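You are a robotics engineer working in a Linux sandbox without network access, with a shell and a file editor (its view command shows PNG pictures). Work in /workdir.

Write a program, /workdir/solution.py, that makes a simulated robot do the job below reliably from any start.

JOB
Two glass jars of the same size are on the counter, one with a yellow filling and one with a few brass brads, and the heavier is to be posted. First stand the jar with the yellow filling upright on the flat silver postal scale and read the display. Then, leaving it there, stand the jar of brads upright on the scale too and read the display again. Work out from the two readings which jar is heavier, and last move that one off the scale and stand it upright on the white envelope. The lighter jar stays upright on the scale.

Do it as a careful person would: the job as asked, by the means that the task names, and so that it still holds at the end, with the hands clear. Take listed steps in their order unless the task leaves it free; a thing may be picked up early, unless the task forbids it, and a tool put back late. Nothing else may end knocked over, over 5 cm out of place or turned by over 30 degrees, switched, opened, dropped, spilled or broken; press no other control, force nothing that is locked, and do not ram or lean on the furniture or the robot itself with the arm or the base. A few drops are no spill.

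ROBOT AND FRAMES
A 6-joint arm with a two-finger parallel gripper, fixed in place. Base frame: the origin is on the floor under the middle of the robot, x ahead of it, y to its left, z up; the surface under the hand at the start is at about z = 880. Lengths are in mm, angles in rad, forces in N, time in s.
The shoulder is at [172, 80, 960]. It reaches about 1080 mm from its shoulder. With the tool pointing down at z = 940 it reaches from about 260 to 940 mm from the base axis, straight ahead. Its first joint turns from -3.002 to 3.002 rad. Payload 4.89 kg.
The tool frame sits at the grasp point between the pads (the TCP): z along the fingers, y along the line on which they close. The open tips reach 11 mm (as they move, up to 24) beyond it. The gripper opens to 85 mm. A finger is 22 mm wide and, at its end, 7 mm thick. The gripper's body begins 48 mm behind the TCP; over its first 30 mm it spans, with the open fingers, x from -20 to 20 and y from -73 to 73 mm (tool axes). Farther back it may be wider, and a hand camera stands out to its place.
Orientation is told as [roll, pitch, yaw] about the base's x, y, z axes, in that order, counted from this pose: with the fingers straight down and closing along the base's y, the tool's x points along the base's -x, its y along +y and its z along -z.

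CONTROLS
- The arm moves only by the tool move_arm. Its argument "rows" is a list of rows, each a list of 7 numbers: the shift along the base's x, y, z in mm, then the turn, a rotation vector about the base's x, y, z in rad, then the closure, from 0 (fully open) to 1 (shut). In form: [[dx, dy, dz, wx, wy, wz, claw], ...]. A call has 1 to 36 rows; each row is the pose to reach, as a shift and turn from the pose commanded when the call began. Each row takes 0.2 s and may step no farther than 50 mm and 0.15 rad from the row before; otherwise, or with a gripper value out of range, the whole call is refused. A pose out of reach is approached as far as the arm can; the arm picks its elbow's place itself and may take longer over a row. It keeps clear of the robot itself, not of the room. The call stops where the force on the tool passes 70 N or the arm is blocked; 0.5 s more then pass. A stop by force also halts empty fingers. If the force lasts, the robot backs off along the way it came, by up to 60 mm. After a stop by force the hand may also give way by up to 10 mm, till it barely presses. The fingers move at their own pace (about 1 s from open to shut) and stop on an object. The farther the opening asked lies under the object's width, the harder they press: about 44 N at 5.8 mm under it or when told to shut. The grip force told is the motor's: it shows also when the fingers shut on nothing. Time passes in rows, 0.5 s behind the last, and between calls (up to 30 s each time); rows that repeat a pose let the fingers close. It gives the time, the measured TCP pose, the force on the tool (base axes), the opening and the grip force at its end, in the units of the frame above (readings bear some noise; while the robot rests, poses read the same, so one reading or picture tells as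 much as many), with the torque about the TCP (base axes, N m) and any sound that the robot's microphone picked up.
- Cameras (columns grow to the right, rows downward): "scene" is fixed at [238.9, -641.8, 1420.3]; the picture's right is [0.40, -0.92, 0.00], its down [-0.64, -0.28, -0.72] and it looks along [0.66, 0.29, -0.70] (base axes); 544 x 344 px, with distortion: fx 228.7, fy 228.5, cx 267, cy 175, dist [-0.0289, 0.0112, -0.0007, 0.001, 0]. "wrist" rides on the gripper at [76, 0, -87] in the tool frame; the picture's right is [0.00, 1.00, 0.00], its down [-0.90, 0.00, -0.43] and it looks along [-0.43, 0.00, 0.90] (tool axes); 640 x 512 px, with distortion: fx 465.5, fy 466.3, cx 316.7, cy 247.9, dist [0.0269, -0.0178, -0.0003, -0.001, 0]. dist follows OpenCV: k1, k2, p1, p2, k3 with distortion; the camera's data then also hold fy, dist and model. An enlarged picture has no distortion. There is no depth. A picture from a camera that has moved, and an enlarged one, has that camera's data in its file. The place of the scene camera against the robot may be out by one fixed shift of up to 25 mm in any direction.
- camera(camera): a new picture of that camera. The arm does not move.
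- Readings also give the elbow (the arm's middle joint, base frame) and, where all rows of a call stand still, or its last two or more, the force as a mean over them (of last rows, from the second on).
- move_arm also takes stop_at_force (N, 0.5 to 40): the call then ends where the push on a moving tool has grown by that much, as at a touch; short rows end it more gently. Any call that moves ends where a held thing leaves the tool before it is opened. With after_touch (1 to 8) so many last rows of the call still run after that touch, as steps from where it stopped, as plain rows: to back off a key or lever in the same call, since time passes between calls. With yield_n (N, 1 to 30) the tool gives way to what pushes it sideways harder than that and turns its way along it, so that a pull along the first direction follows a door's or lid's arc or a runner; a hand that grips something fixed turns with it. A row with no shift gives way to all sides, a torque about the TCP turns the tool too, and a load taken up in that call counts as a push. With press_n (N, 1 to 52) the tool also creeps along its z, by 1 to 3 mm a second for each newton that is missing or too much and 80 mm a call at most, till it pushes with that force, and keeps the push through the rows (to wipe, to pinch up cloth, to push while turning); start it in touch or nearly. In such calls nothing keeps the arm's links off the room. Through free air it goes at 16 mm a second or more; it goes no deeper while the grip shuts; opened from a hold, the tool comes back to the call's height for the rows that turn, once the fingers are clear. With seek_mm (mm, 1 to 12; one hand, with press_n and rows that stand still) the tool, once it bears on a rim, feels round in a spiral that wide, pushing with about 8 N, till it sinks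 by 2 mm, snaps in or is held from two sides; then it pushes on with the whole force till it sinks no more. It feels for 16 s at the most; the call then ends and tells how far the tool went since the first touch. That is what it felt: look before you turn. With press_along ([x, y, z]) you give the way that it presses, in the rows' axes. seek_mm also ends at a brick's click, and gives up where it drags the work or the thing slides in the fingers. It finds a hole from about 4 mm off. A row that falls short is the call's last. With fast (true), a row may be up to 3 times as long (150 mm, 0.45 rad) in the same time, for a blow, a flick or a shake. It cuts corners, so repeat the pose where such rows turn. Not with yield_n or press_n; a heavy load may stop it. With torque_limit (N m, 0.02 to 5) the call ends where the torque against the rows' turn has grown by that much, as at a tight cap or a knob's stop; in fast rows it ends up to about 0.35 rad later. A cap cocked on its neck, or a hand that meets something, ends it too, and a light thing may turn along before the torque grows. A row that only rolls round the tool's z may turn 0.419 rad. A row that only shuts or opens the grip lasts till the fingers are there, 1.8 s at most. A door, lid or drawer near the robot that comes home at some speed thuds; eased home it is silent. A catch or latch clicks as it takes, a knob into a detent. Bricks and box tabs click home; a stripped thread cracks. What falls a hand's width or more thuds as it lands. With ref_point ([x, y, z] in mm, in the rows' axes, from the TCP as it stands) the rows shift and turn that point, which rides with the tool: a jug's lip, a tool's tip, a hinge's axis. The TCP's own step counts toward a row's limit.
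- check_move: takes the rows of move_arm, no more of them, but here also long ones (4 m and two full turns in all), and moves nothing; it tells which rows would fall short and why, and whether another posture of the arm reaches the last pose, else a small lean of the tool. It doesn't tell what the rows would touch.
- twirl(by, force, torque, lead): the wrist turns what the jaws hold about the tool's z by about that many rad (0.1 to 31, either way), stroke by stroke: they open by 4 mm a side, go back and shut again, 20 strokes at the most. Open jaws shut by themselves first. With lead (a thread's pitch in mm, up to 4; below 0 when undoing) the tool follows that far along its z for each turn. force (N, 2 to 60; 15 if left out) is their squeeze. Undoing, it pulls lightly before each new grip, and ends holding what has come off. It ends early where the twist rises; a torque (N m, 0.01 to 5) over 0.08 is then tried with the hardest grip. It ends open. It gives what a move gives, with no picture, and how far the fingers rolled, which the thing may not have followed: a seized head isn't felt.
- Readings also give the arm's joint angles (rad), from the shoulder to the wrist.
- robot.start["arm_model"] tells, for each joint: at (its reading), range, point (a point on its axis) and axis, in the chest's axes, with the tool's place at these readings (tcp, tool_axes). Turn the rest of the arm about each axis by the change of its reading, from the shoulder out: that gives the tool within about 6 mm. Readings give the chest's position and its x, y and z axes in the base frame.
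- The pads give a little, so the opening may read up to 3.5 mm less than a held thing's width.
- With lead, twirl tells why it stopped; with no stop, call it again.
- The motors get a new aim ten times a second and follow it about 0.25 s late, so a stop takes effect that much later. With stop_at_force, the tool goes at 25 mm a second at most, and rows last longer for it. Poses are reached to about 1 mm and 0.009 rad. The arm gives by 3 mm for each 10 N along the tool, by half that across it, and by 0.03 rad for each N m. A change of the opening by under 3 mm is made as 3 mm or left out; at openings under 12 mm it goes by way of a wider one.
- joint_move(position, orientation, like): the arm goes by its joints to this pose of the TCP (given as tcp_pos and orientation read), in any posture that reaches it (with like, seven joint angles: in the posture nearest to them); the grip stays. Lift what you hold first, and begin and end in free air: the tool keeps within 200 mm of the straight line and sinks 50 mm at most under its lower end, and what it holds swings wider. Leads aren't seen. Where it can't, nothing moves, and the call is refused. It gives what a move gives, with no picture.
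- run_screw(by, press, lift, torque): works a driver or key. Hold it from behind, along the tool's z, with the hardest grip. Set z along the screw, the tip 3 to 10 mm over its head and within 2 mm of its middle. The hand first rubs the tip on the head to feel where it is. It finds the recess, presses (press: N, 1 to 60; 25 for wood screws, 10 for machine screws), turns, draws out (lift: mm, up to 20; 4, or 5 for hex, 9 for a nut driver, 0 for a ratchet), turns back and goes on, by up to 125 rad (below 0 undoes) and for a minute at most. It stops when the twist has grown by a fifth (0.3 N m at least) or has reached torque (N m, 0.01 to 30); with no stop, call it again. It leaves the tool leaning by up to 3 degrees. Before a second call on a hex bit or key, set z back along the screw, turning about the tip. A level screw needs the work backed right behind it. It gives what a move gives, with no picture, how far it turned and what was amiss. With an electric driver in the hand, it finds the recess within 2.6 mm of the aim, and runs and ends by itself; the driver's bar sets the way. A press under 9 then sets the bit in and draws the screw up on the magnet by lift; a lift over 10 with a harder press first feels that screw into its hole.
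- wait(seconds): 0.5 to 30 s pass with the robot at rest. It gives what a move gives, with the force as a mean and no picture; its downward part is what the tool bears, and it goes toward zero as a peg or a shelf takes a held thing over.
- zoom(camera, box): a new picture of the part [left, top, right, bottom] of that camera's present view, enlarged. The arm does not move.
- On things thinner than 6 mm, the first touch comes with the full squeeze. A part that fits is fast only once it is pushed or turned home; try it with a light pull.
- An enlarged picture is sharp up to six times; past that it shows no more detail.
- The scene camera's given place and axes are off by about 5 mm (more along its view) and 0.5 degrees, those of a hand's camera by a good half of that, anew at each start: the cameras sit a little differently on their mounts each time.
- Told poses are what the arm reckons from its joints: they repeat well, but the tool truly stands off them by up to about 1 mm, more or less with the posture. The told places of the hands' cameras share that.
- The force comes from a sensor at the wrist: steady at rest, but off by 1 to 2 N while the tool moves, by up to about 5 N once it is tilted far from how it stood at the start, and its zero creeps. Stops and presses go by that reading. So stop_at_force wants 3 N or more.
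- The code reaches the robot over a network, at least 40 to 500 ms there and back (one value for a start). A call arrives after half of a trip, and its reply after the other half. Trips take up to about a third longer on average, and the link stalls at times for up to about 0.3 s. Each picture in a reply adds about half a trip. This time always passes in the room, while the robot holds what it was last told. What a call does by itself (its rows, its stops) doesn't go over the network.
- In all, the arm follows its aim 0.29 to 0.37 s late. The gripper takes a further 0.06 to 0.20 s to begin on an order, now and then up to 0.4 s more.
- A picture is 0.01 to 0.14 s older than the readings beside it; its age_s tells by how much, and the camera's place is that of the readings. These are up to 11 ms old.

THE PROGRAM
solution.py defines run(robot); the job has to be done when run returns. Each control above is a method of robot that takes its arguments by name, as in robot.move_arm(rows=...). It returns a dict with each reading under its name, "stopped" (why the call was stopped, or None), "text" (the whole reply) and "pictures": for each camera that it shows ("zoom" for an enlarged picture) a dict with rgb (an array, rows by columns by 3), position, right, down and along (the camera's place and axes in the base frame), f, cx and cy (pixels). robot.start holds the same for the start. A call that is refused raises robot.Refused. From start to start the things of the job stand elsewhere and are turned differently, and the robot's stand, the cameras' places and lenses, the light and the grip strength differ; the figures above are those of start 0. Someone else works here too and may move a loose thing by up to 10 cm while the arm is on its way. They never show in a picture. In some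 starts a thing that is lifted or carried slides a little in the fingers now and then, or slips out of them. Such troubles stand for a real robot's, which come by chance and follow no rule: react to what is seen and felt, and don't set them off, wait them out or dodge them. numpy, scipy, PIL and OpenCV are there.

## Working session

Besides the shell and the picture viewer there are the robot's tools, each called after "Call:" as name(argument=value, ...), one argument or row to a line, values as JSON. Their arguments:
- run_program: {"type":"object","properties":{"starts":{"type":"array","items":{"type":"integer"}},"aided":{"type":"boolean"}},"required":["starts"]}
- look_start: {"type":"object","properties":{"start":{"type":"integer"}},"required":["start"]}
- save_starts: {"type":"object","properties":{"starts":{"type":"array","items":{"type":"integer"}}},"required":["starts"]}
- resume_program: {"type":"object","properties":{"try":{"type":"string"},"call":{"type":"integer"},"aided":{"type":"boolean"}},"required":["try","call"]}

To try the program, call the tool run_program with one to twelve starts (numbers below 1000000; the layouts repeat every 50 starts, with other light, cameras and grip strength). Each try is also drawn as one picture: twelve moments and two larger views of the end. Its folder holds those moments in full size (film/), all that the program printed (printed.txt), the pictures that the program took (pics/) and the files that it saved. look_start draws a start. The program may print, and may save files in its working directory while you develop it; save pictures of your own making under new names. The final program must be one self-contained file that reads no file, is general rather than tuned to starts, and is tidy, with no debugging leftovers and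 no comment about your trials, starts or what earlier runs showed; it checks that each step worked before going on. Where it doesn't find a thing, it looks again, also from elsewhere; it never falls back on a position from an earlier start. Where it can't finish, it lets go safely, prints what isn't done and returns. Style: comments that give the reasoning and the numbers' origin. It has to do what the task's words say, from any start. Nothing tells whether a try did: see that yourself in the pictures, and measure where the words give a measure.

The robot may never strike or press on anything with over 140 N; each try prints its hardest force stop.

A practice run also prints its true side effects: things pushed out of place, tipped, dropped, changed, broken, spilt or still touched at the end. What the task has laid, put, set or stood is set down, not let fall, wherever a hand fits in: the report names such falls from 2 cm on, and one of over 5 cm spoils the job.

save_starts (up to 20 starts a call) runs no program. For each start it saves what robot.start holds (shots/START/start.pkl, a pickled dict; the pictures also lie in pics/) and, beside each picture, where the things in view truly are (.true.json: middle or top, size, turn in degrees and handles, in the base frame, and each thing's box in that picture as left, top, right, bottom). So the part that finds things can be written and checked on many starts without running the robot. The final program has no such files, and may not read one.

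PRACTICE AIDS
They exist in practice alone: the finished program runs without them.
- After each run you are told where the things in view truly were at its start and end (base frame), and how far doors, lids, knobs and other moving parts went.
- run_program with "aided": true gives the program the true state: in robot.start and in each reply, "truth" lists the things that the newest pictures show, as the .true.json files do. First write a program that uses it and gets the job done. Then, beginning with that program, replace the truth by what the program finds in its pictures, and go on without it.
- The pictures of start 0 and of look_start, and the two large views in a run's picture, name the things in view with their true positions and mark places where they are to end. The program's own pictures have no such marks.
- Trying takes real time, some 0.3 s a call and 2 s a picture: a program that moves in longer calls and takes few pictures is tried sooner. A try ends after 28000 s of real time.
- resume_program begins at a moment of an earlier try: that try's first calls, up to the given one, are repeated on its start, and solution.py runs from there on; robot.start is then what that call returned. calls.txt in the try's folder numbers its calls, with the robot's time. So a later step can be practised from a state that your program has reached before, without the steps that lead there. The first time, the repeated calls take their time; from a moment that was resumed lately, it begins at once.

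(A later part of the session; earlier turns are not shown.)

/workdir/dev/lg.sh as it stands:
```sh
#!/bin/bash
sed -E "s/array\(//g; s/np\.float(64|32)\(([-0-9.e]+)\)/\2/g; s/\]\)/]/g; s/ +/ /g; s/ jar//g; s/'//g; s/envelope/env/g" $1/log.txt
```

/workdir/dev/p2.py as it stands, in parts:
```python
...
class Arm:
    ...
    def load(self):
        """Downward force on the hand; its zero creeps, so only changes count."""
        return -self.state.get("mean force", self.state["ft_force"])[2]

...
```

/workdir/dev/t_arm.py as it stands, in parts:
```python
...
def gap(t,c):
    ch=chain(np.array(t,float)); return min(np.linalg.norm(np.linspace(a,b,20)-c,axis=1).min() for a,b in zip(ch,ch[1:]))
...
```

Call:
run_program(
  starts=[4,7,38,8,37,11,42,1242],
  aided=false,
)

```text
start 4: the program ran to its end; ended at 213 s after 101 calls; force stops 0; side effects: none; picture: runs/021_start4/film.png
truly, at the start (base frame, mm): bell jar middle [500.0, -510.0, 921.0], turned 90.0 degrees; postal scale pan top [538.0, -345.0, 898.0], turned -90.0 degrees; brad jar middle [370.0, -510.0, 921.0], turned 90.0 degrees; envelope middle [453.0, -674.0, 881.0], turned -106.0 degrees; lid middle [370.0, -510.0, 959.0], turned 90.0 degrees; brass brad middle [357.0, -508.0, 892.0], turned -77.0 degrees; brass brad middle [365.0, -497.0, 892.0], turned 1.0 degrees; brass brad middle [361.0, -520.0, 892.0], turned 28.0 degrees; brass brad middle [370.0, -510.0, 892.0], turned 76.0 degrees; brass brad middle [379.0, -500.0, 892.0], turned -56.0 degrees; brass brad middle [375.0, -523.0, 892.0], turned 47.0 degrees; brass brad middle [383.0, -512.0, 892.0], turned 61.0 degrees; postal scale tare button middle [434.0, -400.0, 899.0], slid to -0.0 (shut 0.0, open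 2.0); lid middle [500.0, -510.0, 959.0], turned 90.0 degrees; postal scale middle [520.0, -345.0, 889.0], turned -90.0 degrees; card sleeve middle [370.0, -150.0, 883.0], turned 180.0 degrees
truly, at the end (base frame, mm): bell jar middle [572.0, -325.0, 939.0], turned 86.0 degrees; postal scale pan top [538.0, -345.0, 898.0], turned -90.0 degrees; brad jar middle [452.0, -673.0, 924.0], turned 90.0 degrees; envelope middle [453.0, -674.0, 881.0], turned -106.0 degrees; lid middle [572.0, -325.0, 977.0], turned 86.0 degrees; bag sealer arm middle [575.0, -90.0, 1027.0], turned to -0.0 degrees (shut 0.0, open 24.0); postal scale tare button middle [434.0, -400.0, 899.0], slid to -0.0 (shut 0.0, open 2.0); postal scale middle [520.0, -345.0, 889.0], turned -90.0 degrees; pencil sharpener middle [740.0, -400.0, 934.0], turned -90.0 degrees; wax pellet middle [606.0, -491.0, 888.0], turned 55.0 degrees; coloured pencil middle [762.0, -252.0, 957.0], turned 174.0 degrees; wax pellet middle [606.0, -515.0, 888.0], turned 108.0 degrees; wax pellet middle [634.0, -491.0, 888.0], turned 55.0 degrees
truly, parts that move: postal scale tare button slides from 0 (shut) to 2 (open) mm: -0 at the start, -0 to -0 on the way, -0 at the end; bag sealer arm turns from 0 (shut) to 24 (open) degrees: -0 at the start, -0 to -0 on the way, -0 at the end; wax warmer power switch slides from 0 (shut) to 14 (open) mm: 0 at the start, 0 to 0 on the way, 0 at the end; shavings tray slides from 0 (shut) to 60 (open) mm: 0 at the start, 0 to 0 on the way, 0 at the end; badge press ram slides from 0 (shut) to 29 (open) mm: -0 at the start, -0 to -0 on the way, -0 at the end; badge die tray slides from 0 (shut) to 125 (open) mm: 0 at the start, 0 to 0 on the way, 0 at the end; counter badge drawer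 slides from 0 (shut) to 330 (open) mm: 0 at the start, 0 to 0 on the way, 0 at the end
The display read 170 g, then 347 g: the yellow jar weighs 170 g, the brad jar 177 g.
Done: the brad jar stands on the envelope and the yellow jar on the scale.

start 7: the program ran to its end; ended at 258 s after 109 calls; force stops 0; side effects: none; picture: runs/021_start7/film.png
truly, at the start (base frame, mm): bell jar middle [500.0, -460.0, 921.0], turned 90.0 degrees; postal scale pan top [538.0, -295.0, 898.0], turned -90.0 degrees; brad jar middle [370.0, -460.0, 921.0], turned 90.0 degrees; envelope middle [463.0, -636.0, 881.0], turned 173.0 degrees; lid middle [370.0, -460.0, 959.0], turned 90.0 degrees; brass brad middle [361.0, -470.0, 892.0], turned 28.0 degrees; brass brad middle [357.0, -457.0, 892.0], turned -77.0 degrees; brass brad middle [375.0, -473.0, 892.0], turned 47.0 degrees; brass brad middle [370.0, -460.0, 892.0], turned 76.0 degrees; brass brad middle [366.0, -447.0, 892.0], turned 1.0 degrees; brass brad middle [383.0, -462.0, 892.0], turned 61.0 degrees; brass brad middle [379.0, -450.0, 892.0], turned -56.0 degrees; lid middle [500.0, -460.0, 959.0], turned 90.0 degrees; postal scale tare button middle [434.0, -350.0, 899.0], slid to -0.0 (shut 0.0, open 2.0); wax warmer power switch middle [614.0, -561.0, 902.0], slid to 0.0 (shut 0.0, open 14.0); wax pellet middle [606.0, -489.0, 888.0], turned 51.0 degrees
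truly, at the end (base frame, mm): bell jar middle [573.0, -275.0, 939.0], turned 90.0 degrees; postal scale pan top [538.0, -295.0, 898.0], turned -90.0 degrees; brad jar middle [463.0, -635.0, 924.0], turned 88.0 degrees; envelope middle [463.0, -636.0, 881.0], turned 173.0 degrees; lid middle [573.0, -275.0, 977.0], turned 90.0 degrees; bag sealer arm middle [575.0, -40.0, 1027.0], turned to -0.0 degrees (shut 0.0, open 24.0); postal scale tare button middle [434.0, -350.0, 899.0], slid to -0.0 (shut 0.0, open 2.0); postal scale middle [520.0, -295.0, 889.0], turned -90.0 degrees; pencil sharpener middle [740.0, -350.0, 934.0], turned -90.0 degrees; wax pellet middle [606.0, -441.0, 888.0], turned 55.0 degrees; coloured pencil middle [762.0, -202.0, 957.0], turned 174.0 degrees; wax pellet middle [606.0, -465.0, 888.0], turned 108.0 degrees; wax pellet middle [634.0, -441.0, 888.0], turned 55.0 degrees; coloured pencil middle [782.0, -229.0, 958.0], turned -66.0 degrees
truly, parts that move: postal scale tare button slides from 0 (shut) to 2 (open) mm: -0 at the start, -0 to -0 on the way, -0 at the end; wax warmer power switch slides from 0 (shut) to 14 (open) mm: 0 at the start, 0 to 0 on the way, 0 at the end; bag sealer arm turns from 0 (shut) to 24 (open) degrees: -0 at the start, -0 to -0 on the way, -0 at the end; shavings tray slides from 0 (shut) to 60 (open) mm: 0 at the start, 0 to 0 on the way, 0 at the end; counter badge drawer slides from 0 (shut) to 330 (open) mm: 0 at the start, 0 to 0 on the way, 0 at the end
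Once more: the yellow jar slipped or met something.
The display read 170 g, then 347 g: the yellow jar weighs 170 g, the brad jar 177 g.
Done: the brad jar stands on the envelope and the yellow jar on the scale.

start 38: the program ran to its end; ended at 247 s after 98 calls; force stops 0; side effects: none; picture: runs/021_start38/film.png
truly, at the start (base frame, mm): bell jar middle [500.0, -510.0, 921.0], turned 90.0 degrees; postal scale pan top [538.0, -345.0, 898.0], turned -90.0 degrees; brad jar middle [370.0, -510.0, 921.0], turned 90.0 degrees; envelope middle [435.0, -669.0, 881.0], turned 152.0 degrees; bag sealer arm middle [575.0, -90.0, 1027.0], turned to -0.0 degrees (shut 0.0, open 24.0); bag sealer middle [600.0, -154.0, 924.0], turned -90.0 degrees; price labeller print button middle [434.0, 28.0, 923.0], slid to -0.0 (shut 0.0, open 3.0); price labeller middle [450.0, 103.0, 925.0], turned -90.0 degrees; price labeller six dollar button middle [398.0, 22.0, 923.0], slid to -0.0 (shut 0.0, open 3.0); price labeller five dollar button middle [398.0, 54.0, 923.0], slid to -0.0 (shut 0.0, open 3.0); price labeller power switch middle [438.0, 117.0, 926.0], slid to 0.0 (shut 0.0, open 14.0); price labeller four dollar button middle [398.0, 86.0, 923.0], slid to -0.0 (shut 0.0, open 3.0); card sleeve middle [370.0, -150.0, 883.0], turned -180.0 degrees; price labeller cord middle [739.0, 59.0, 900.0]; price labeller three dollar button middle [398.0, 118.0, 923.0], slid to -0.0 (shut 0.0, open 3.0); coloured pencil middle [762.0, -252.0, 957.0], turned 174.0 degrees
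truly, at the end (base frame, mm): bell jar middle [575.0, -326.0, 939.0], turned 90.0 degrees; postal scale pan top [538.0, -345.0, 898.0], turned -90.0 degrees; brad jar middle [436.0, -667.0, 924.0], turned 90.0 degrees; envelope middle [435.0, -669.0, 881.0], turned 152.0 degrees; lid middle [575.0, -326.0, 977.0], turned 90.0 degrees; bag sealer arm middle [575.0, -90.0, 1027.0], turned to -0.0 degrees (shut 0.0, open 24.0); postal scale middle [520.0, -345.0, 889.0], turned -90.0 degrees; postal scale tare button middle [434.0, -400.0, 899.0], slid to -0.0 (shut 0.0, open 2.0); coloured pencil middle [762.0, -252.0, 957.0], turned 174.0 degrees; bag sealer middle [600.0, -154.0, 924.0], turned -90.0 degrees; card sleeve middle [370.0, -150.0, 883.0], turned -180.0 degrees
truly, parts that move: bag sealer arm turns from 0 (shut) to 24 (open) degrees: -0 at the start, -0 to -0 on the way, -0 at the end; price labeller print button slides from 0 (shut) to 3 (open) mm: -0 at the start, -0 to -0 on the way, -0 at the end; price labeller six dollar button slides from 0 (shut) to 3 (open) mm: -0 at the start, -0 to -0 on the way, -0 at the end; price labeller five dollar button slides from 0 (shut) to 3 (open) mm: -0 at the start, -0 to -0 on the way, -0 at the end; price labeller power switch slides from 0 (shut) to 14 (open) mm: 0 at the start, 0 to 0 on the way, 0 at the end; price labeller four dollar button slides from 0 (shut) to 3 (open) mm: -0 at the start, -0 to -0 on the way, -0 at the end; price labeller three dollar button slides from 0 (shut) to 3 (open) mm: -0 at the start, -0 to -0 on the way, -0 at the end; postal scale tare button slides from 0 (shut) to 2 (open) mm: -0 at the start, -0 to -0 on the way, -0 at the end
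The display read 170 g, then 347 g: the yellow jar weighs 170 g, the brad jar 177 g.
Done: the brad jar stands on the envelope and the yellow jar on the scale.

start 8: the program ran to its end; ended at 179 s after 92 calls; force stops 0; side effects: none; picture: runs/021_start8/film.png
truly, at the start (base frame, mm): bell jar middle [500.0, -460.0, 921.0], turned 90.0 degrees; postal scale pan top [538.0, -295.0, 898.0], turned -90.0 degrees; brad jar middle [370.0, -460.0, 921.0], turned 90.0 degrees; envelope middle [360.0, -590.0, 881.0], turned 0.0 degrees; bag sealer arm middle [575.0, -40.0, 1027.0], turned to -0.0 degrees (shut 0.0, open 24.0); bag sealer middle [600.0, -104.0, 924.0], turned -90.0 degrees; coloured pencil middle [762.0, -202.0, 957.0], turned 174.0 degrees; postal scale middle [520.0, -295.0, 889.0], turned -90.0 degrees; coloured pencil middle [782.0, -229.0, 958.0], turned -66.0 degrees; coloured pencil middle [796.0, -198.0, 957.0], turned 54.0 degrees; card sleeve middle [370.0, -100.0, 883.0], turned -180.0 degrees; price labeller print button middle [434.0, 78.0, 923.0], slid to -0.0 (shut 0.0, open 3.0); pen cup middle [780.0, -210.0, 928.0], turned 90.0 degrees; postal scale tare button middle [434.0, -350.0, 899.0], slid to -0.0 (shut 0.0, open 2.0); price labeller six dollar button middle [398.0, 72.0, 923.0], slid to -0.0 (shut 0.0, open 3.0); pencil sharpener middle [740.0, -350.0, 934.0], turned -90.0 degrees
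truly, at the end (base frame, mm): bell jar middle [574.0, -274.0, 939.0], turned 90.0 degrees; postal scale pan top [538.0, -295.0, 898.0], turned -90.0 degrees; brad jar middle [359.0, -588.0, 924.0], turned 90.0 degrees; envelope middle [360.0, -590.0, 881.0], turned 0.0 degrees; lid middle [574.0, -274.0, 977.0], turned 90.0 degrees; lid middle [359.0, -588.0, 961.0], turned 90.0 degrees; postal scale tare button middle [434.0, -350.0, 899.0], slid to -0.0 (shut 0.0, open 2.0); postal scale middle [520.0, -295.0, 889.0], turned -90.0 degrees; brass brad middle [354.0, -575.0, 894.0], turned 1.0 degrees; brass brad middle [368.0, -578.0, 894.0], turned -56.0 degrees
truly, parts that move: bag sealer arm turns from 0 (shut) to 24 (open) degrees: -0 at the start, -0 to -0 on the way, -0 at the end; price labeller print button slides from 0 (shut) to 3 (open) mm: -0 at the start, -0 to -0 on the way, -0 at the end; postal scale tare button slides from 0 (shut) to 2 (open) mm: -0 at the start, -0 to -0 on the way, -0 at the end; price labeller six dollar button slides from 0 (shut) to 3 (open) mm: -0 at the start, -0 to -0 on the way, -0 at the end; badge press lever turns from 0 (shut) to 55 (open) degrees: -0 at the start, -0 to -0 on the way, -0 at the end; wax warmer power switch slides from 0 (shut) to 14 (open) mm: 0 at the start, 0 to 0 on the way, 0 at the end; shavings tray slides from 0 (shut) to 60 (open) mm: 0 at the start, 0 to 0 on the way, 0 at the end; counter badge drawer slides from 0 (shut) to 330 (open) mm: 0 at the start, 0 to 0 on the way, 0 at the end
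The display read 170 g, then 347 g: the yellow jar weighs 170 g, the brad jar 177 g.
Done: the brad jar stands on the envelope and the yellow jar on the scale.

start 37: the program ran to its end; ended at 197 s after 106 calls; force stops 0; side effects: none; picture: runs/021_start37/film.png
truly, at the start (base frame, mm): bell jar middle [600.0, -410.0, 921.0], turned 90.0 degrees; postal scale pan top [638.0, -245.0, 898.0], turned -90.0 degrees; brad jar middle [470.0, -410.0, 921.0], turned 90.0 degrees; envelope middle [589.0, -581.0, 881.0], turned 88.0 degrees; bag sealer arm middle [675.0, 10.0, 1027.0], turned to -0.0 degrees (shut 0.0, open 24.0); card sleeve middle [470.0, -50.0, 883.0], turned -180.0 degrees; bag sealer middle [700.0, -53.0, 924.0], turned -90.0 degrees; price labeller six dollar button middle [498.0, 122.0, 923.0], slid to -0.0 (shut 0.0, open 3.0); price labeller print button middle [534.0, 128.0, 923.0], slid to -0.0 (shut 0.0, open 3.0); price labeller five dollar button middle [498.0, 154.0, 923.0], slid to -0.0 (shut 0.0, open 3.0); postal scale middle [620.0, -245.0, 889.0], turned -90.0 degrees; price labeller middle [550.0, 203.0, 925.0], turned -90.0 degrees; price labeller four dollar button middle [498.0, 186.0, 923.0], slid to -0.0 (shut 0.0, open 3.0); postal scale tare button middle [534.0, -300.0, 899.0], slid to -0.0 (shut 0.0, open 2.0); price labeller power switch middle [538.0, 217.0, 926.0], slid to 0.0 (shut 0.0, open 14.0); price labeller three dollar button middle [498.0, 218.0, 923.0], slid to -0.0 (shut 0.0, open 3.0)
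truly, at the end (base frame, mm): bell jar middle [672.0, -226.0, 939.0], turned 91.0 degrees; postal scale pan top [638.0, -245.0, 898.0], turned -90.0 degrees; brad jar middle [589.0, -578.0, 924.0], turned 95.0 degrees; envelope middle [589.0, -581.0, 881.0], turned 88.0 degrees; lid middle [589.0, -578.0, 961.0], turned 95.0 degrees; badge press lever middle [660.0, -740.0, 1154.0], turned to -0.0 degrees (shut 0.0, open 55.0); lid middle [672.0, -226.0, 977.0], turned 91.0 degrees; postal scale tare button middle [534.0, -300.0, 899.0], slid to -0.0 (shut 0.0, open 2.0); brass brad middle [584.0, -566.0, 894.0], turned 6.0 degrees; brass brad middle [576.0, -577.0, 894.0], turned -72.0 degrees; brass brad middle [597.0, -568.0, 894.0], turned -51.0 degrees; brass brad middle [589.0, -579.0, 894.0], turned 81.0 degrees; postal scale middle [620.0, -245.0, 889.0], turned -90.0 degrees; brass brad middle [581.0, -590.0, 894.0], turned 33.0 degrees; wax pellet middle [706.0, -415.0, 888.0], turned 108.0 degrees; wax pellet middle [706.0, -391.0, 888.0], turned 55.0 degrees
truly, parts that move: bag sealer arm turns from 0 (shut) to 24 (open) degrees: -0 at the start, -0 to -0 on the way, -0 at the end; price labeller six dollar button slides from 0 (shut) to 3 (open) mm: -0 at the start, -0 to -0 on the way, -0 at the end; price labeller print button slides from 0 (shut) to 3 (open) mm: -0 at the start, -0 to -0 on the way, -0 at the end; price labeller five dollar button slides from 0 (shut) to 3 (open) mm: -0 at the start, -0 to -0 on the way, -0 at the end; price labeller four dollar button slides from 0 (shut) to 3 (open) mm: -0 at the start, -0 to -0 on the way, -0 at the end; postal scale tare button slides from 0 (shut) to 2 (open) mm: -0 at the start, -0 to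 -0 on the way, -0 at the end; price labeller power switch slides from 0 (shut) to 14 (open) mm: 0 at the start, 0 to 0 on the way, 0 at the end; price labeller three dollar button slides from 0 (shut) to 3 (open) mm: -0 at the start, -0 to -0 on the way, -0 at the end
Once more: the yellow jar slipped or met something.
The display read 170 g, then 347 g: the yellow jar weighs 170 g, the brad jar 177 g.
Done: the brad jar stands on the envelope and the yellow jar on the scale.

start 11: the program ran to its end; ended at 229 s after 101 calls; force stops 0; side effects: none; picture: runs/021_start11/film.png
truly, at the start (base frame, mm): bell jar middle [550.0, -460.0, 921.0], turned 90.0 degrees; postal scale pan top [588.0, -295.0, 898.0], turned -90.0 degrees; brad jar middle [420.0, -460.0, 921.0], turned 90.0 degrees; envelope middle [439.0, -626.0, 881.0], turned 109.0 degrees; lid middle [420.0, -460.0, 959.0], turned 90.0 degrees; brass brad middle [411.0, -470.0, 892.0], turned 28.0 degrees; brass brad middle [407.0, -457.0, 892.0], turned -77.0 degrees; brass brad middle [425.0, -473.0, 892.0], turned 47.0 degrees; brass brad middle [420.0, -460.0, 892.0], turned 76.0 degrees; brass brad middle [416.0, -447.0, 892.0], turned 1.0 degrees; brass brad middle [429.0, -450.0, 892.0], turned -56.0 degrees; lid middle [550.0, -460.0, 959.0], turned 90.0 degrees; postal scale tare button middle [484.0, -350.0, 899.0], slid to -0.0 (shut 0.0, open 2.0); postal scale middle [570.0, -295.0, 889.0], turned -90.0 degrees; wax pellet middle [656.0, -489.0, 888.0], turned 51.0 degrees; wax pellet middle [656.0, -465.0, 888.0], turned 108.0 degrees
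truly, at the end (base frame, mm): bell jar middle [621.0, -276.0, 939.0], turned 96.0 degrees; postal scale pan top [588.0, -295.0, 898.0], turned -90.0 degrees; brad jar middle [438.0, -625.0, 924.0], turned 90.0 degrees; envelope middle [439.0, -626.0, 881.0], turned 109.0 degrees; lid middle [438.0, -625.0, 961.0], turned 90.0 degrees; postal scale tare button middle [484.0, -350.0, 899.0], slid to -0.0 (shut 0.0, open 2.0); lid middle [621.0, -276.0, 977.0], turned 96.0 degrees; brass brad middle [434.0, -612.0, 894.0], turned 1.0 degrees; brass brad middle [447.0, -615.0, 894.0], turned -56.0 degrees; brass brad middle [425.0, -623.0, 894.0], turned -77.0 degrees; brass brad middle [438.0, -625.0, 894.0], turned 76.0 degrees; brass brad middle [429.0, -635.0, 894.0], turned 28.0 degrees
truly, parts that move: postal scale tare button slides from 0 (shut) to 2 (open) mm: -0 at the start, -0 to -0 on the way, -0 at the end; badge press lever turns from 0 (shut) to 55 (open) degrees: -0 at the start, -0 to -0 on the way, -0 at the end; wax warmer power switch slides from 0 (shut) to 14 (open) mm: 0 at the start, 0 to 0 on the way, 0 at the end; shavings tray slides from 0 (shut) to 60 (open) mm: 0 at the start, 0 to 0 on the way, 0 at the end; bag sealer arm turns from 0 (shut) to 24 (open) degrees: -0 at the start, -0 to -0 on the way, -0 at the end; counter badge drawer slides from 0 (shut) to 330 (open) mm: 0 at the start, 0 to 0 on the way, 0 at the end
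The display read 170 g, then 347 g: the yellow jar weighs 170 g, the brad jar 177 g.
Done: the brad jar stands on the envelope and the yellow jar on the scale.

start 42: the program ran to its end; ended at 205 s after 93 calls; force stops 0; side effects: none; picture: runs/021_start42/film.png
truly, at the start (base frame, mm): bell jar middle [550.0, -510.0, 921.0], turned 90.0 degrees; postal scale pan top [588.0, -345.0, 898.0], turned -90.0 degrees; brad jar middle [420.0, -510.0, 921.0], turned 90.0 degrees; envelope middle [488.0, -681.0, 881.0], turned -53.0 degrees; lid middle [420.0, -510.0, 959.0], turned 90.0 degrees
truly, at the end (base frame, mm): bell jar middle [625.0, -324.0, 939.0], turned 90.0 degrees; postal scale pan top [588.0, -345.0, 898.0], turned -90.0 degrees; brad jar middle [487.0, -678.0, 924.0], turned 91.0 degrees; envelope middle [488.0, -681.0, 881.0], turned -53.0 degrees; lid middle [625.0, -324.0, 977.0], turned 90.0 degrees; postal scale tare button middle [484.0, -400.0, 899.0], slid to -0.0 (shut 0.0, open 2.0); lid middle [487.0, -678.0, 961.0], turned 91.0 degrees; postal scale middle [570.0, -345.0, 889.0], turned -90.0 degrees; badge press lever middle [610.0, -840.0, 1154.0], turned to -0.0 degrees (shut 0.0, open 55.0); wax pellet middle [656.0, -491.0, 888.0], turned 55.0 degrees; wax pellet middle [656.0, -515.0, 888.0], turned 108.0 degrees
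truly, parts that move: bag sealer arm turns from 0 (shut) to 24 (open) degrees: -0 at the start, -0 to -0 on the way, -0 at the end; postal scale tare button slides from 0 (shut) to 2 (open) mm: -0 at the start, -0 to -0 on the way, -0 at the end; wax warmer power switch slides from 0 (shut) to 14 (open) mm: 0 at the start, 0 to 0 on the way, 0 at the end; badge press lever turns from 0 (shut) to 55 (open) degrees: -0 at the start, -0 to -0 on the way, -0 at the end; shavings tray slides from 0 (shut) to 60 (open) mm: 0 at the start, 0 to 0 on the way, 0 at the end; counter badge drawer slides from 0 (shut) to 330 (open) mm: 0 at the start, 0 to 0 on the way, 0 at the end
The display read 170 g, then 347 g: the yellow jar weighs 170 g, the brad jar 177 g.
Done: the brad jar stands on the envelope and the yellow jar on the scale.

start 1242: the program ran to its end; ended at 244 s after 101 calls; force stops 0; side effects: none; picture: runs/021_start1242/film.png
truly, at the start (base frame, mm): bell jar middle [550.0, -510.0, 921.0], turned 90.0 degrees; postal scale pan top [588.0, -345.0, 898.0], turned -90.0 degrees; brad jar middle [420.0, -510.0, 921.0], turned 90.0 degrees; envelope middle [488.0, -681.0, 881.0], turned -53.0 degrees; lid middle [420.0, -510.0, 959.0], turned 90.0 degrees; brass brad middle [415.0, -497.0, 892.0], turned 1.0 degrees; brass brad middle [407.0, -508.0, 892.0], turned -77.0 degrees; postal scale tare button middle [484.0, -400.0, 899.0], slid to -0.0 (shut 0.0, open 2.0); brass brad middle [429.0, -500.0, 892.0], turned -56.0 degrees; brass brad middle [420.0, -510.0, 892.0], turned 76.0 degrees; brass brad middle [411.0, -520.0, 892.0], turned 28.0 degrees; brass brad middle [433.0, -512.0, 892.0], turned 61.0 degrees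; brass brad middle [425.0, -523.0, 892.0], turned 47.0 degrees; lid middle [550.0, -510.0, 959.0], turned 90.0 degrees; card sleeve middle [420.0, -150.0, 883.0], turned 180.0 degrees; postal scale middle [570.0, -345.0, 889.0], turned -90.0 degrees
truly, at the end (base frame, mm): bell jar middle [623.0, -328.0, 939.0], turned 90.0 degrees; postal scale pan top [588.0, -345.0, 898.0], turned -90.0 degrees; brad jar middle [490.0, -685.0, 924.0], turned 90.0 degrees; envelope middle [488.0, -681.0, 881.0], turned -53.0 degrees; lid middle [623.0, -328.0, 977.0], turned 90.0 degrees; bag sealer arm middle [625.0, -90.0, 1027.0], turned to -0.0 degrees (shut 0.0, open 24.0); postal scale tare button middle [484.0, -400.0, 899.0], slid to -0.0 (shut 0.0, open 2.0); postal scale middle [570.0, -345.0, 889.0], turned -90.0 degrees; wax pellet middle [656.0, -491.0, 888.0], turned 55.0 degrees; pencil sharpener middle [790.0, -400.0, 934.0], turned -90.0 degrees; wax pellet middle [656.0, -515.0, 888.0], turned 108.0 degrees; wax pellet middle [684.0, -491.0, 888.0], turned 55.0 degrees
truly, parts that move: postal scale tare button slides from 0 (shut) to 2 (open) mm: -0 at the start, -0 to -0 on the way, -0 at the end; bag sealer arm turns from 0 (shut) to 24 (open) degrees: -0 at the start, -0 to -0 on the way, -0 at the end; shavings tray slides from 0 (shut) to 60 (open) mm: 0 at the start, 0 to 0 on the way, 0 at the end; counter mailing drawer slides from 0 (shut) to 330 (open) mm: 0 at the start, 0 to 0 on the way, 0 at the end; counter badge drawer slides from 0 (shut) to 330 (open) mm: 0 at the start, 0 to 0 on the way, 0 at the end; badge die tray slides from 0 (shut) to 125 (open) mm: 0 at the start, 0 to 0 on the way, 0 at the end; badge press ram slides from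 0 (shut) to 29 (open) mm: -0 at the start, -0 to -0 on the way, -0 at the end; badge press lever turns from 0 (shut) to 55 (open) degrees: -0 at the start, -0 to -0 on the way, -0 at the end
The display read 170 g, then 347 g: the yellow jar weighs 170 g, the brad jar 177 g.
Done: the brad jar stands on the envelope and the yellow jar on the scale.
```

```bash
cd /workdir; cat > dev/t_gap.py <<'E'
import sys,re,json,glob,numpy as np
sys.path.insert(0,'/workdir/dev')
from t_arm import gap
for d in sorted(glob.glob(sys.argv[1])):
    c=json.load(open(d+'/pics/000_scene.json'))['position']; G=[];n=0;low=0
    for l in open(d+'/log.txt'):
        if l.startswith('survey'): n+=1
        if l.startswith('travel'):
            a,v,b=[np.array(x.replace('. ',' ').split(),float) for x in re.findall(r'\[([^\]]*)\]',l)[:3]]
            p=[a,v,np.r_[v[:2],b[2]],b]; G+=[gap(q,c) for u,w in zip(p,p[1:]) for q in np.linspace(u,w,12)]
    print(d,np.round(c),'start gap %.0f least %.0f'%(G[0],min(G)))
E
python dev/t_gap.py 'runs/021_*'; grep -n -A1 'LOG("survey"' dev/p2.py | cut -c1-400; for s in 38 4; do echo == $s; bash dev/lg.sh runs/021_start$s | grep -E "survey|travel|SETB|read" | cut -c1-250; done
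```

```text
runs/021_start11 [ 397. -642. 1413.] start gap 157 least 144
runs/021_start1242 [ 412. -493. 1575.] start gap 282 least 126
runs/021_start37 [ 240. -495. 1420.] start gap 392 least 130
runs/021_start38 [ 410. -496. 1414.] start gap 353 least 138
runs/021_start4 [ 395. -498. 1412.] start gap 194 least 137
runs/021_start42 [ 392. -641. 1414.] start gap 403 least 142
runs/021_start7 [ 394. -495. 1413.] start gap 161 least 138
runs/021_start8 [ 238. -500. 1418.] start gap 333 least 130
232:            LOG("survey", self.arm.state["time"], self.arm.position, [(s.slab.name, s.xy.round(1), round(s.yaw, 2), round(s.seen, 2), round(s.agreed, 2)) for s in (scale, envelope) if s], [(j.xy.round(1), j.base, j.kind, round(float(j.score), 2)) for j in seen])  #DBG
233-            if scale and jars and envelope:
== 38
travel [ 555. -77. 1092.] [ 555. -77. 1092.] [ 453. -276. 1290.] -0.79 [0. 0. 0.]
survey 5.5 [ 452.5 -276.1 1289.2] [(scale, [ 522.2, -340.8], -0.0, 1.0, 1.0)] [([ 370.3, -507.9], 880.0, brad, 0.94), ([ 501.8, -508.4], 880.0, yellow, 0.6)]
travel [ 452. -276. 1289.] [ 452. -276. 1289.] [ 432. -321. 1290.] -1.57 [0. 0. 0.]
survey 9.8 [ 432.6 -320.7 1290.1] [(scale, [ 522.2, -340.8], -0.0, 1.0, 1.0), (env, [ 439.9, -669.4], 1.09, 0.97, 1.0)] [([ 373.3, -508.8], 880.0, brad, 0.93), ([ 505.3, -509.2], 880.0, yellow, 0.9)]
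travel [ 433. -321. 1290.] [ 436. -330. 1290.] [ 505. -509. 1015.] 0.0 [0. 0. 0.]
travel [ 505. -510. 1015.] [ 505. -510. 1015.] [ 502. -507. 1015.] -1.57 [0. 0. 0.]
travel [ 501. -507. 1016.] [ 486. -348. 1016.] [ 481. -295. 1290.] -1.57 [0. 0. 0.]
survey 30.9 [ 481.2 -295.3 1289.6] [(scale, [ 523.1, -343.5], -0.0, 1.0, 1.0), (env, [ 438.2, -667.1], 1.09, 0.89, 1.0)] [([ 372.9, -507.8], 880.0, brad, 0.94), ([ 502.3, -508.3], 880.0, yellow, 0.9)]
travel [ 481. -295. 1290.] [ 486. -349. 1290.] [ 502. -508. 1015.] -0.0 [0. 0. 0.]
travel [ 577. -325. 1033.] [ 577. -325. 1033.] [ 481. -295. 1290.] -1.57 [0. 0. 0.]
survey 79.4 [ 481.6 -296.6 1289.7] [(scale, [ 523.2, -343.1], -0.0, 1.0, 1.0), (env, [ 438.3, -666.4], 1.09, 1.0, 1.0)] [([ 373. , -507.4], 880.0, brad, 0.94), ([ 576.9, -324.6], 898.0, yellow, 0.68)]
travel [ 482. -297. 1290.] [ 444. -336. 1290.] [ 437. -343. 1040.] -0.0 [0. 0. 0.]
read 170
travel [ 438. -342. 1040.] [ 438. -342. 1040.] [ 497. -373. 1060.] -0.0 [0. 0. 0.]
read 170
travel [ 498. -374. 1060.] [ 495. -358. 1060.] [ 481. -295. 1290.] -1.57 [0. 0. 0.]
survey 100.1 [ 480.9 -295.2 1290.3] [(scale, [ 522.9, -343.4], -0.0, 1.0, 1.0), (env, [ 437.9, -666.7], 1.09, 1.0, 1.0)] [([ 372.6, -507.8], 880.0, brad, 0.94), ([ 576.8, -325. ], 898.0, yellow, 0.65)]
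travel [ 481. -295. 1290.] [ 439. -337. 1290.] [ 373. -508. 1015.] -0.0 [0. 0. 0.]
travel [ 506. -361. 1033.] [ 506. -361. 1033.] [ 480. -295. 1290.] -1.57 [0. 0. 0.]
survey 151.1 [ 480.3 -295. 1289.4] [(scale, [ 523. , -343.2], -0.0, 1.0, 1.0), (env, [ 438.2, -666.4], 1.09, 1.0, 1.0)] [([ 576.8, -324.7], 898.0, yellow, 0.68), ([ 508.1, -360. ], 898.0, brad, 0.55)]
travel [ 480. -295. 1289.] [ 443. -336. 1289.] [ 437. -343. 1040.] -0.0 [0. 0. 0.]
read 347
travel [ 436. -343. 1041.] [ 436. -343. 1041.] [ 497. -373. 1060.] -0.0 [0. 0. 0.]
read 347
travel [ 498. -373. 1059.] [ 494. -357. 1059.] [ 481. -295. 1290.] -1.57 [0. 0. 0.]
survey 172.3 [ 481.4 -295. 1289.5] [(scale, [ 522.8, -343.5], -0.0, 1.0, 1.0), (env, [ 438. , -666.8], 1.09, 1.0, 1.0)] [([ 576.9, -325. ], 898.0, yellow, 0.68), ([ 507.9, -360.1], 898.0, brad, 0.67)]
travel [ 481. -295. 1290.] [ 508. -360. 1290.] [ 508. -360. 1033.] -0.0 [0. 0. 0.]
travel [ 438. -667. 1034.] [ 458. -339. 1034.] [ 480. -295. 1290.] -1.57 [0. 0. 0.]
survey 226.1 [ 480.6 -294.5 1290.1] [(scale, [ 522.9, -343.2], -0.0, 1.0, 1.0), (env, [ 438. , -666.6], 1.08, 0.78, 1.0)] [([ 438. , -666.6], 880.0, brad, 0.87), ([ 576.9, -325. ], 898.0, yellow, 0.66)]
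travel [ 481. -294. 1290.] [ 441. -338. 1290.] [ 437. -343. 1040.] -0.0 [0. 0. 0.]
read 170
travel [ 437. -343. 1040.] [ 437. -343. 1040.] [ 497. -373. 1060.] -0.0 [0. 0. 0.]
read 170
travel [ 497. -373. 1060.] [ 494. -357. 1060.] [ 480. -295. 1290.] -1.57 [0. 0. 0.]
== 4
travel [ 213. -433. 1155.] [ 206. -419. 1155.] [ 452. -277. 1290.] -0.79 [0. 0. 0.]
survey 7.0 [ 451.8 -276.5 1289.4] [(scale, [ 516.7, -344.6], -0.01, 1.0, 1.0)] [([ 368., -508.], 880.0, brad, 0.91), ([ 496.6, -507.7], 880.0, yellow, 0.61)]
travel [ 452. -276. 1289.] [ 452. -276. 1289.] [ 427. -325. 1290.] -1.57 [0. 0. 0.]
survey 10.5 [ 426.2 -325.2 1290.4] [(scale, [ 516.7, -344.6], -0.01, 1.0, 1.0), (env, [ 450.8, -670.1], -0.28, 0.99, 1.0)] [([ 368.4, -507.4], 880.0, brad, 0.9), ([ 497.5, -507. ], 880.0, yellow, 0.86)]
travel [ 426. -325. 1290.] [ 430. -334. 1290.] [ 497. -507. 1015.] 0.0 [0. 0. 0.]
travel [ 497. -507. 1015.] [ 497. -507. 1015.] [ 499. -512. 1015.] -1.57 [0. 0. 0.]
travel [ 499. -511. 1015.] [ 484. -365. 1015.] [ 484. -357. 1290.] -1.57 [0. 0.1 0.1]
survey 27.6 [ 483.3 -358.5 1290.4] [(scale, [ 519.6, -343.4], -0.0, 0.71, 1.0), (env, [ 452.6, -672.8], -0.28, 1.0, 1.0)] [([ 369.7, -509.2], 880.0, brad, 0.9), ([ 499.5, -509.2], 880.0, yellow, 0.86)]
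travel [ 483. -358. 1290.] [ 483. -358. 1290.] [ 500. -509. 1015.] -0.0 [0. 0. 0.]
travel [ 572. -326. 1034.] [ 572. -326. 1034.] [ 486. -358. 1290.] -1.57 [0. 0. 0.]
survey 70.0 [ 486.3 -358.4 1289.6] [(scale, [ 519.4, -343.2], 0.0, 0.71, 1.0), (env, [ 452.6, -672.7], -0.28, 1.0, 1.0)] [([ 369.5, -509.2], 880.0, brad, 0.9), ([ 570. , -324.2], 898.0, None, 0.56)]
travel [ 486. -358. 1290.] [ 437. -337. 1290.] [ 433. -343. 1040.] 0.0 [0. 0. 0.]
read 170
travel [ 433. -343. 1040.] [ 433. -343. 1040.] [ 493. -373. 1060.] 0.0 [0. 0. 0.]
read 170
travel [ 494. -373. 1060.] [ 492. -369. 1060.] [ 486. -358. 1290.] -1.57 [0. 0. 0.]
survey 86.8 [ 486.5 -359. 1290. ] [(scale, [ 519.4, -342.9], 0.0, 0.71, 1.0), (env, [ 452.4, -672.3], -0.28, 1.0, 1.0)] [([ 369.4, -508.9], 880.0, brad, 0.91), ([ 569.8, -323.9], 898.0, None, 0.56)]
travel [ 486. -359. 1290.] [ 486. -359. 1290.] [ 369. -509. 1015.] 0.0 [0. 0. 0.]
travel [ 502. -361. 1033.] [ 502. -361. 1033.] [ 486. -358. 1290.] -1.57 [0. 0. 0.]
survey 129.4 [ 486.5 -358.3 1290. ] [(scale, [ 519.2, -343.1], -0.0, 0.71, 1.0), (env, [ 452.3, -672.5], -0.28, 1.0, 1.0)] [([ 502.3, -360.4], 898.0, None, 0.68), ([ 569.4, -324.1], 898.0, None, 0.48)]
travel [ 486. -358. 1290.] [ 437. -337. 1290.] [ 433. -343. 1040.] -0.0 [0. 0. 0.]
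read 347
travel [ 433. -343. 1040.] [ 433. -343. 1040.] [ 493. -373. 1060.] -0.0 [0. 0. 0.]
read 347
travel [ 493. -373. 1060.] [ 491. -369. 1060.] [ 486. -358. 1290.] -1.57 [0. 0. 0.]
survey 146.6 [ 486.1 -357.5 1289.8] [(scale, [ 519.3, -343.3], 0.0, 0.71, 1.0), (env, [ 452.5, -673.1], -0.28, 1.0, 1.0)] [([ 502.2, -360.9], 898.0, None, 0.69)]
travel [ 486. -358. 1290.] [ 486. -358. 1290.] [ 479. -324. 1290.] 0.0 [0. 0. 0.]
survey 151.4 [ 479.3 -324.4 1290.4] [(scale, [ 519.3, -343.3], 0.0, 0.71, 1.0), (env, [ 452.5, -673.1], -0.28, 1.0, 1.0)] [([ 570.2, -325.1], 898.0, yellow, 0.68), ([ 499.7, -360.4], 898.0, None, 0.62)]
travel [ 479. -324. 1290.] [ 502. -361. 1290.] [ 502. -361. 1033.] 0.0 [0. 0. 0.]
travel [ 453. -673. 1033.] [ 486. -358. 1033.] [ 486. -358. 1290.] -1.57 [0. 0. 0.]
survey 196.3 [ 486.5 -358.7 1290.1] [(scale, [ 519.4, -343.3], -0.0, 0.71, 1.0), (env, [ 452.6, -672.5], -0.28, 0.84, 1.0)] [([ 451.2, -673.4], 880.0, brad, 0.85), ([ 569.3, -324.3], 898.0, None, 0.54)]
travel [ 486. -359. 1290.] [ 437. -337. 1290.] [ 433. -343. 1040.] -0.0 [0. 0. 0.]
read 170
travel [ 433. -343. 1040.] [ 433. -343. 1040.] [ 493. -373. 1060.] -0.0 [0. 0. 0.]
read 170
travel [ 494. -374. 1059.] [ 491. -369. 1059.] [ 486. -358. 1290.] -1.57 [0. 0. 0.]
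```

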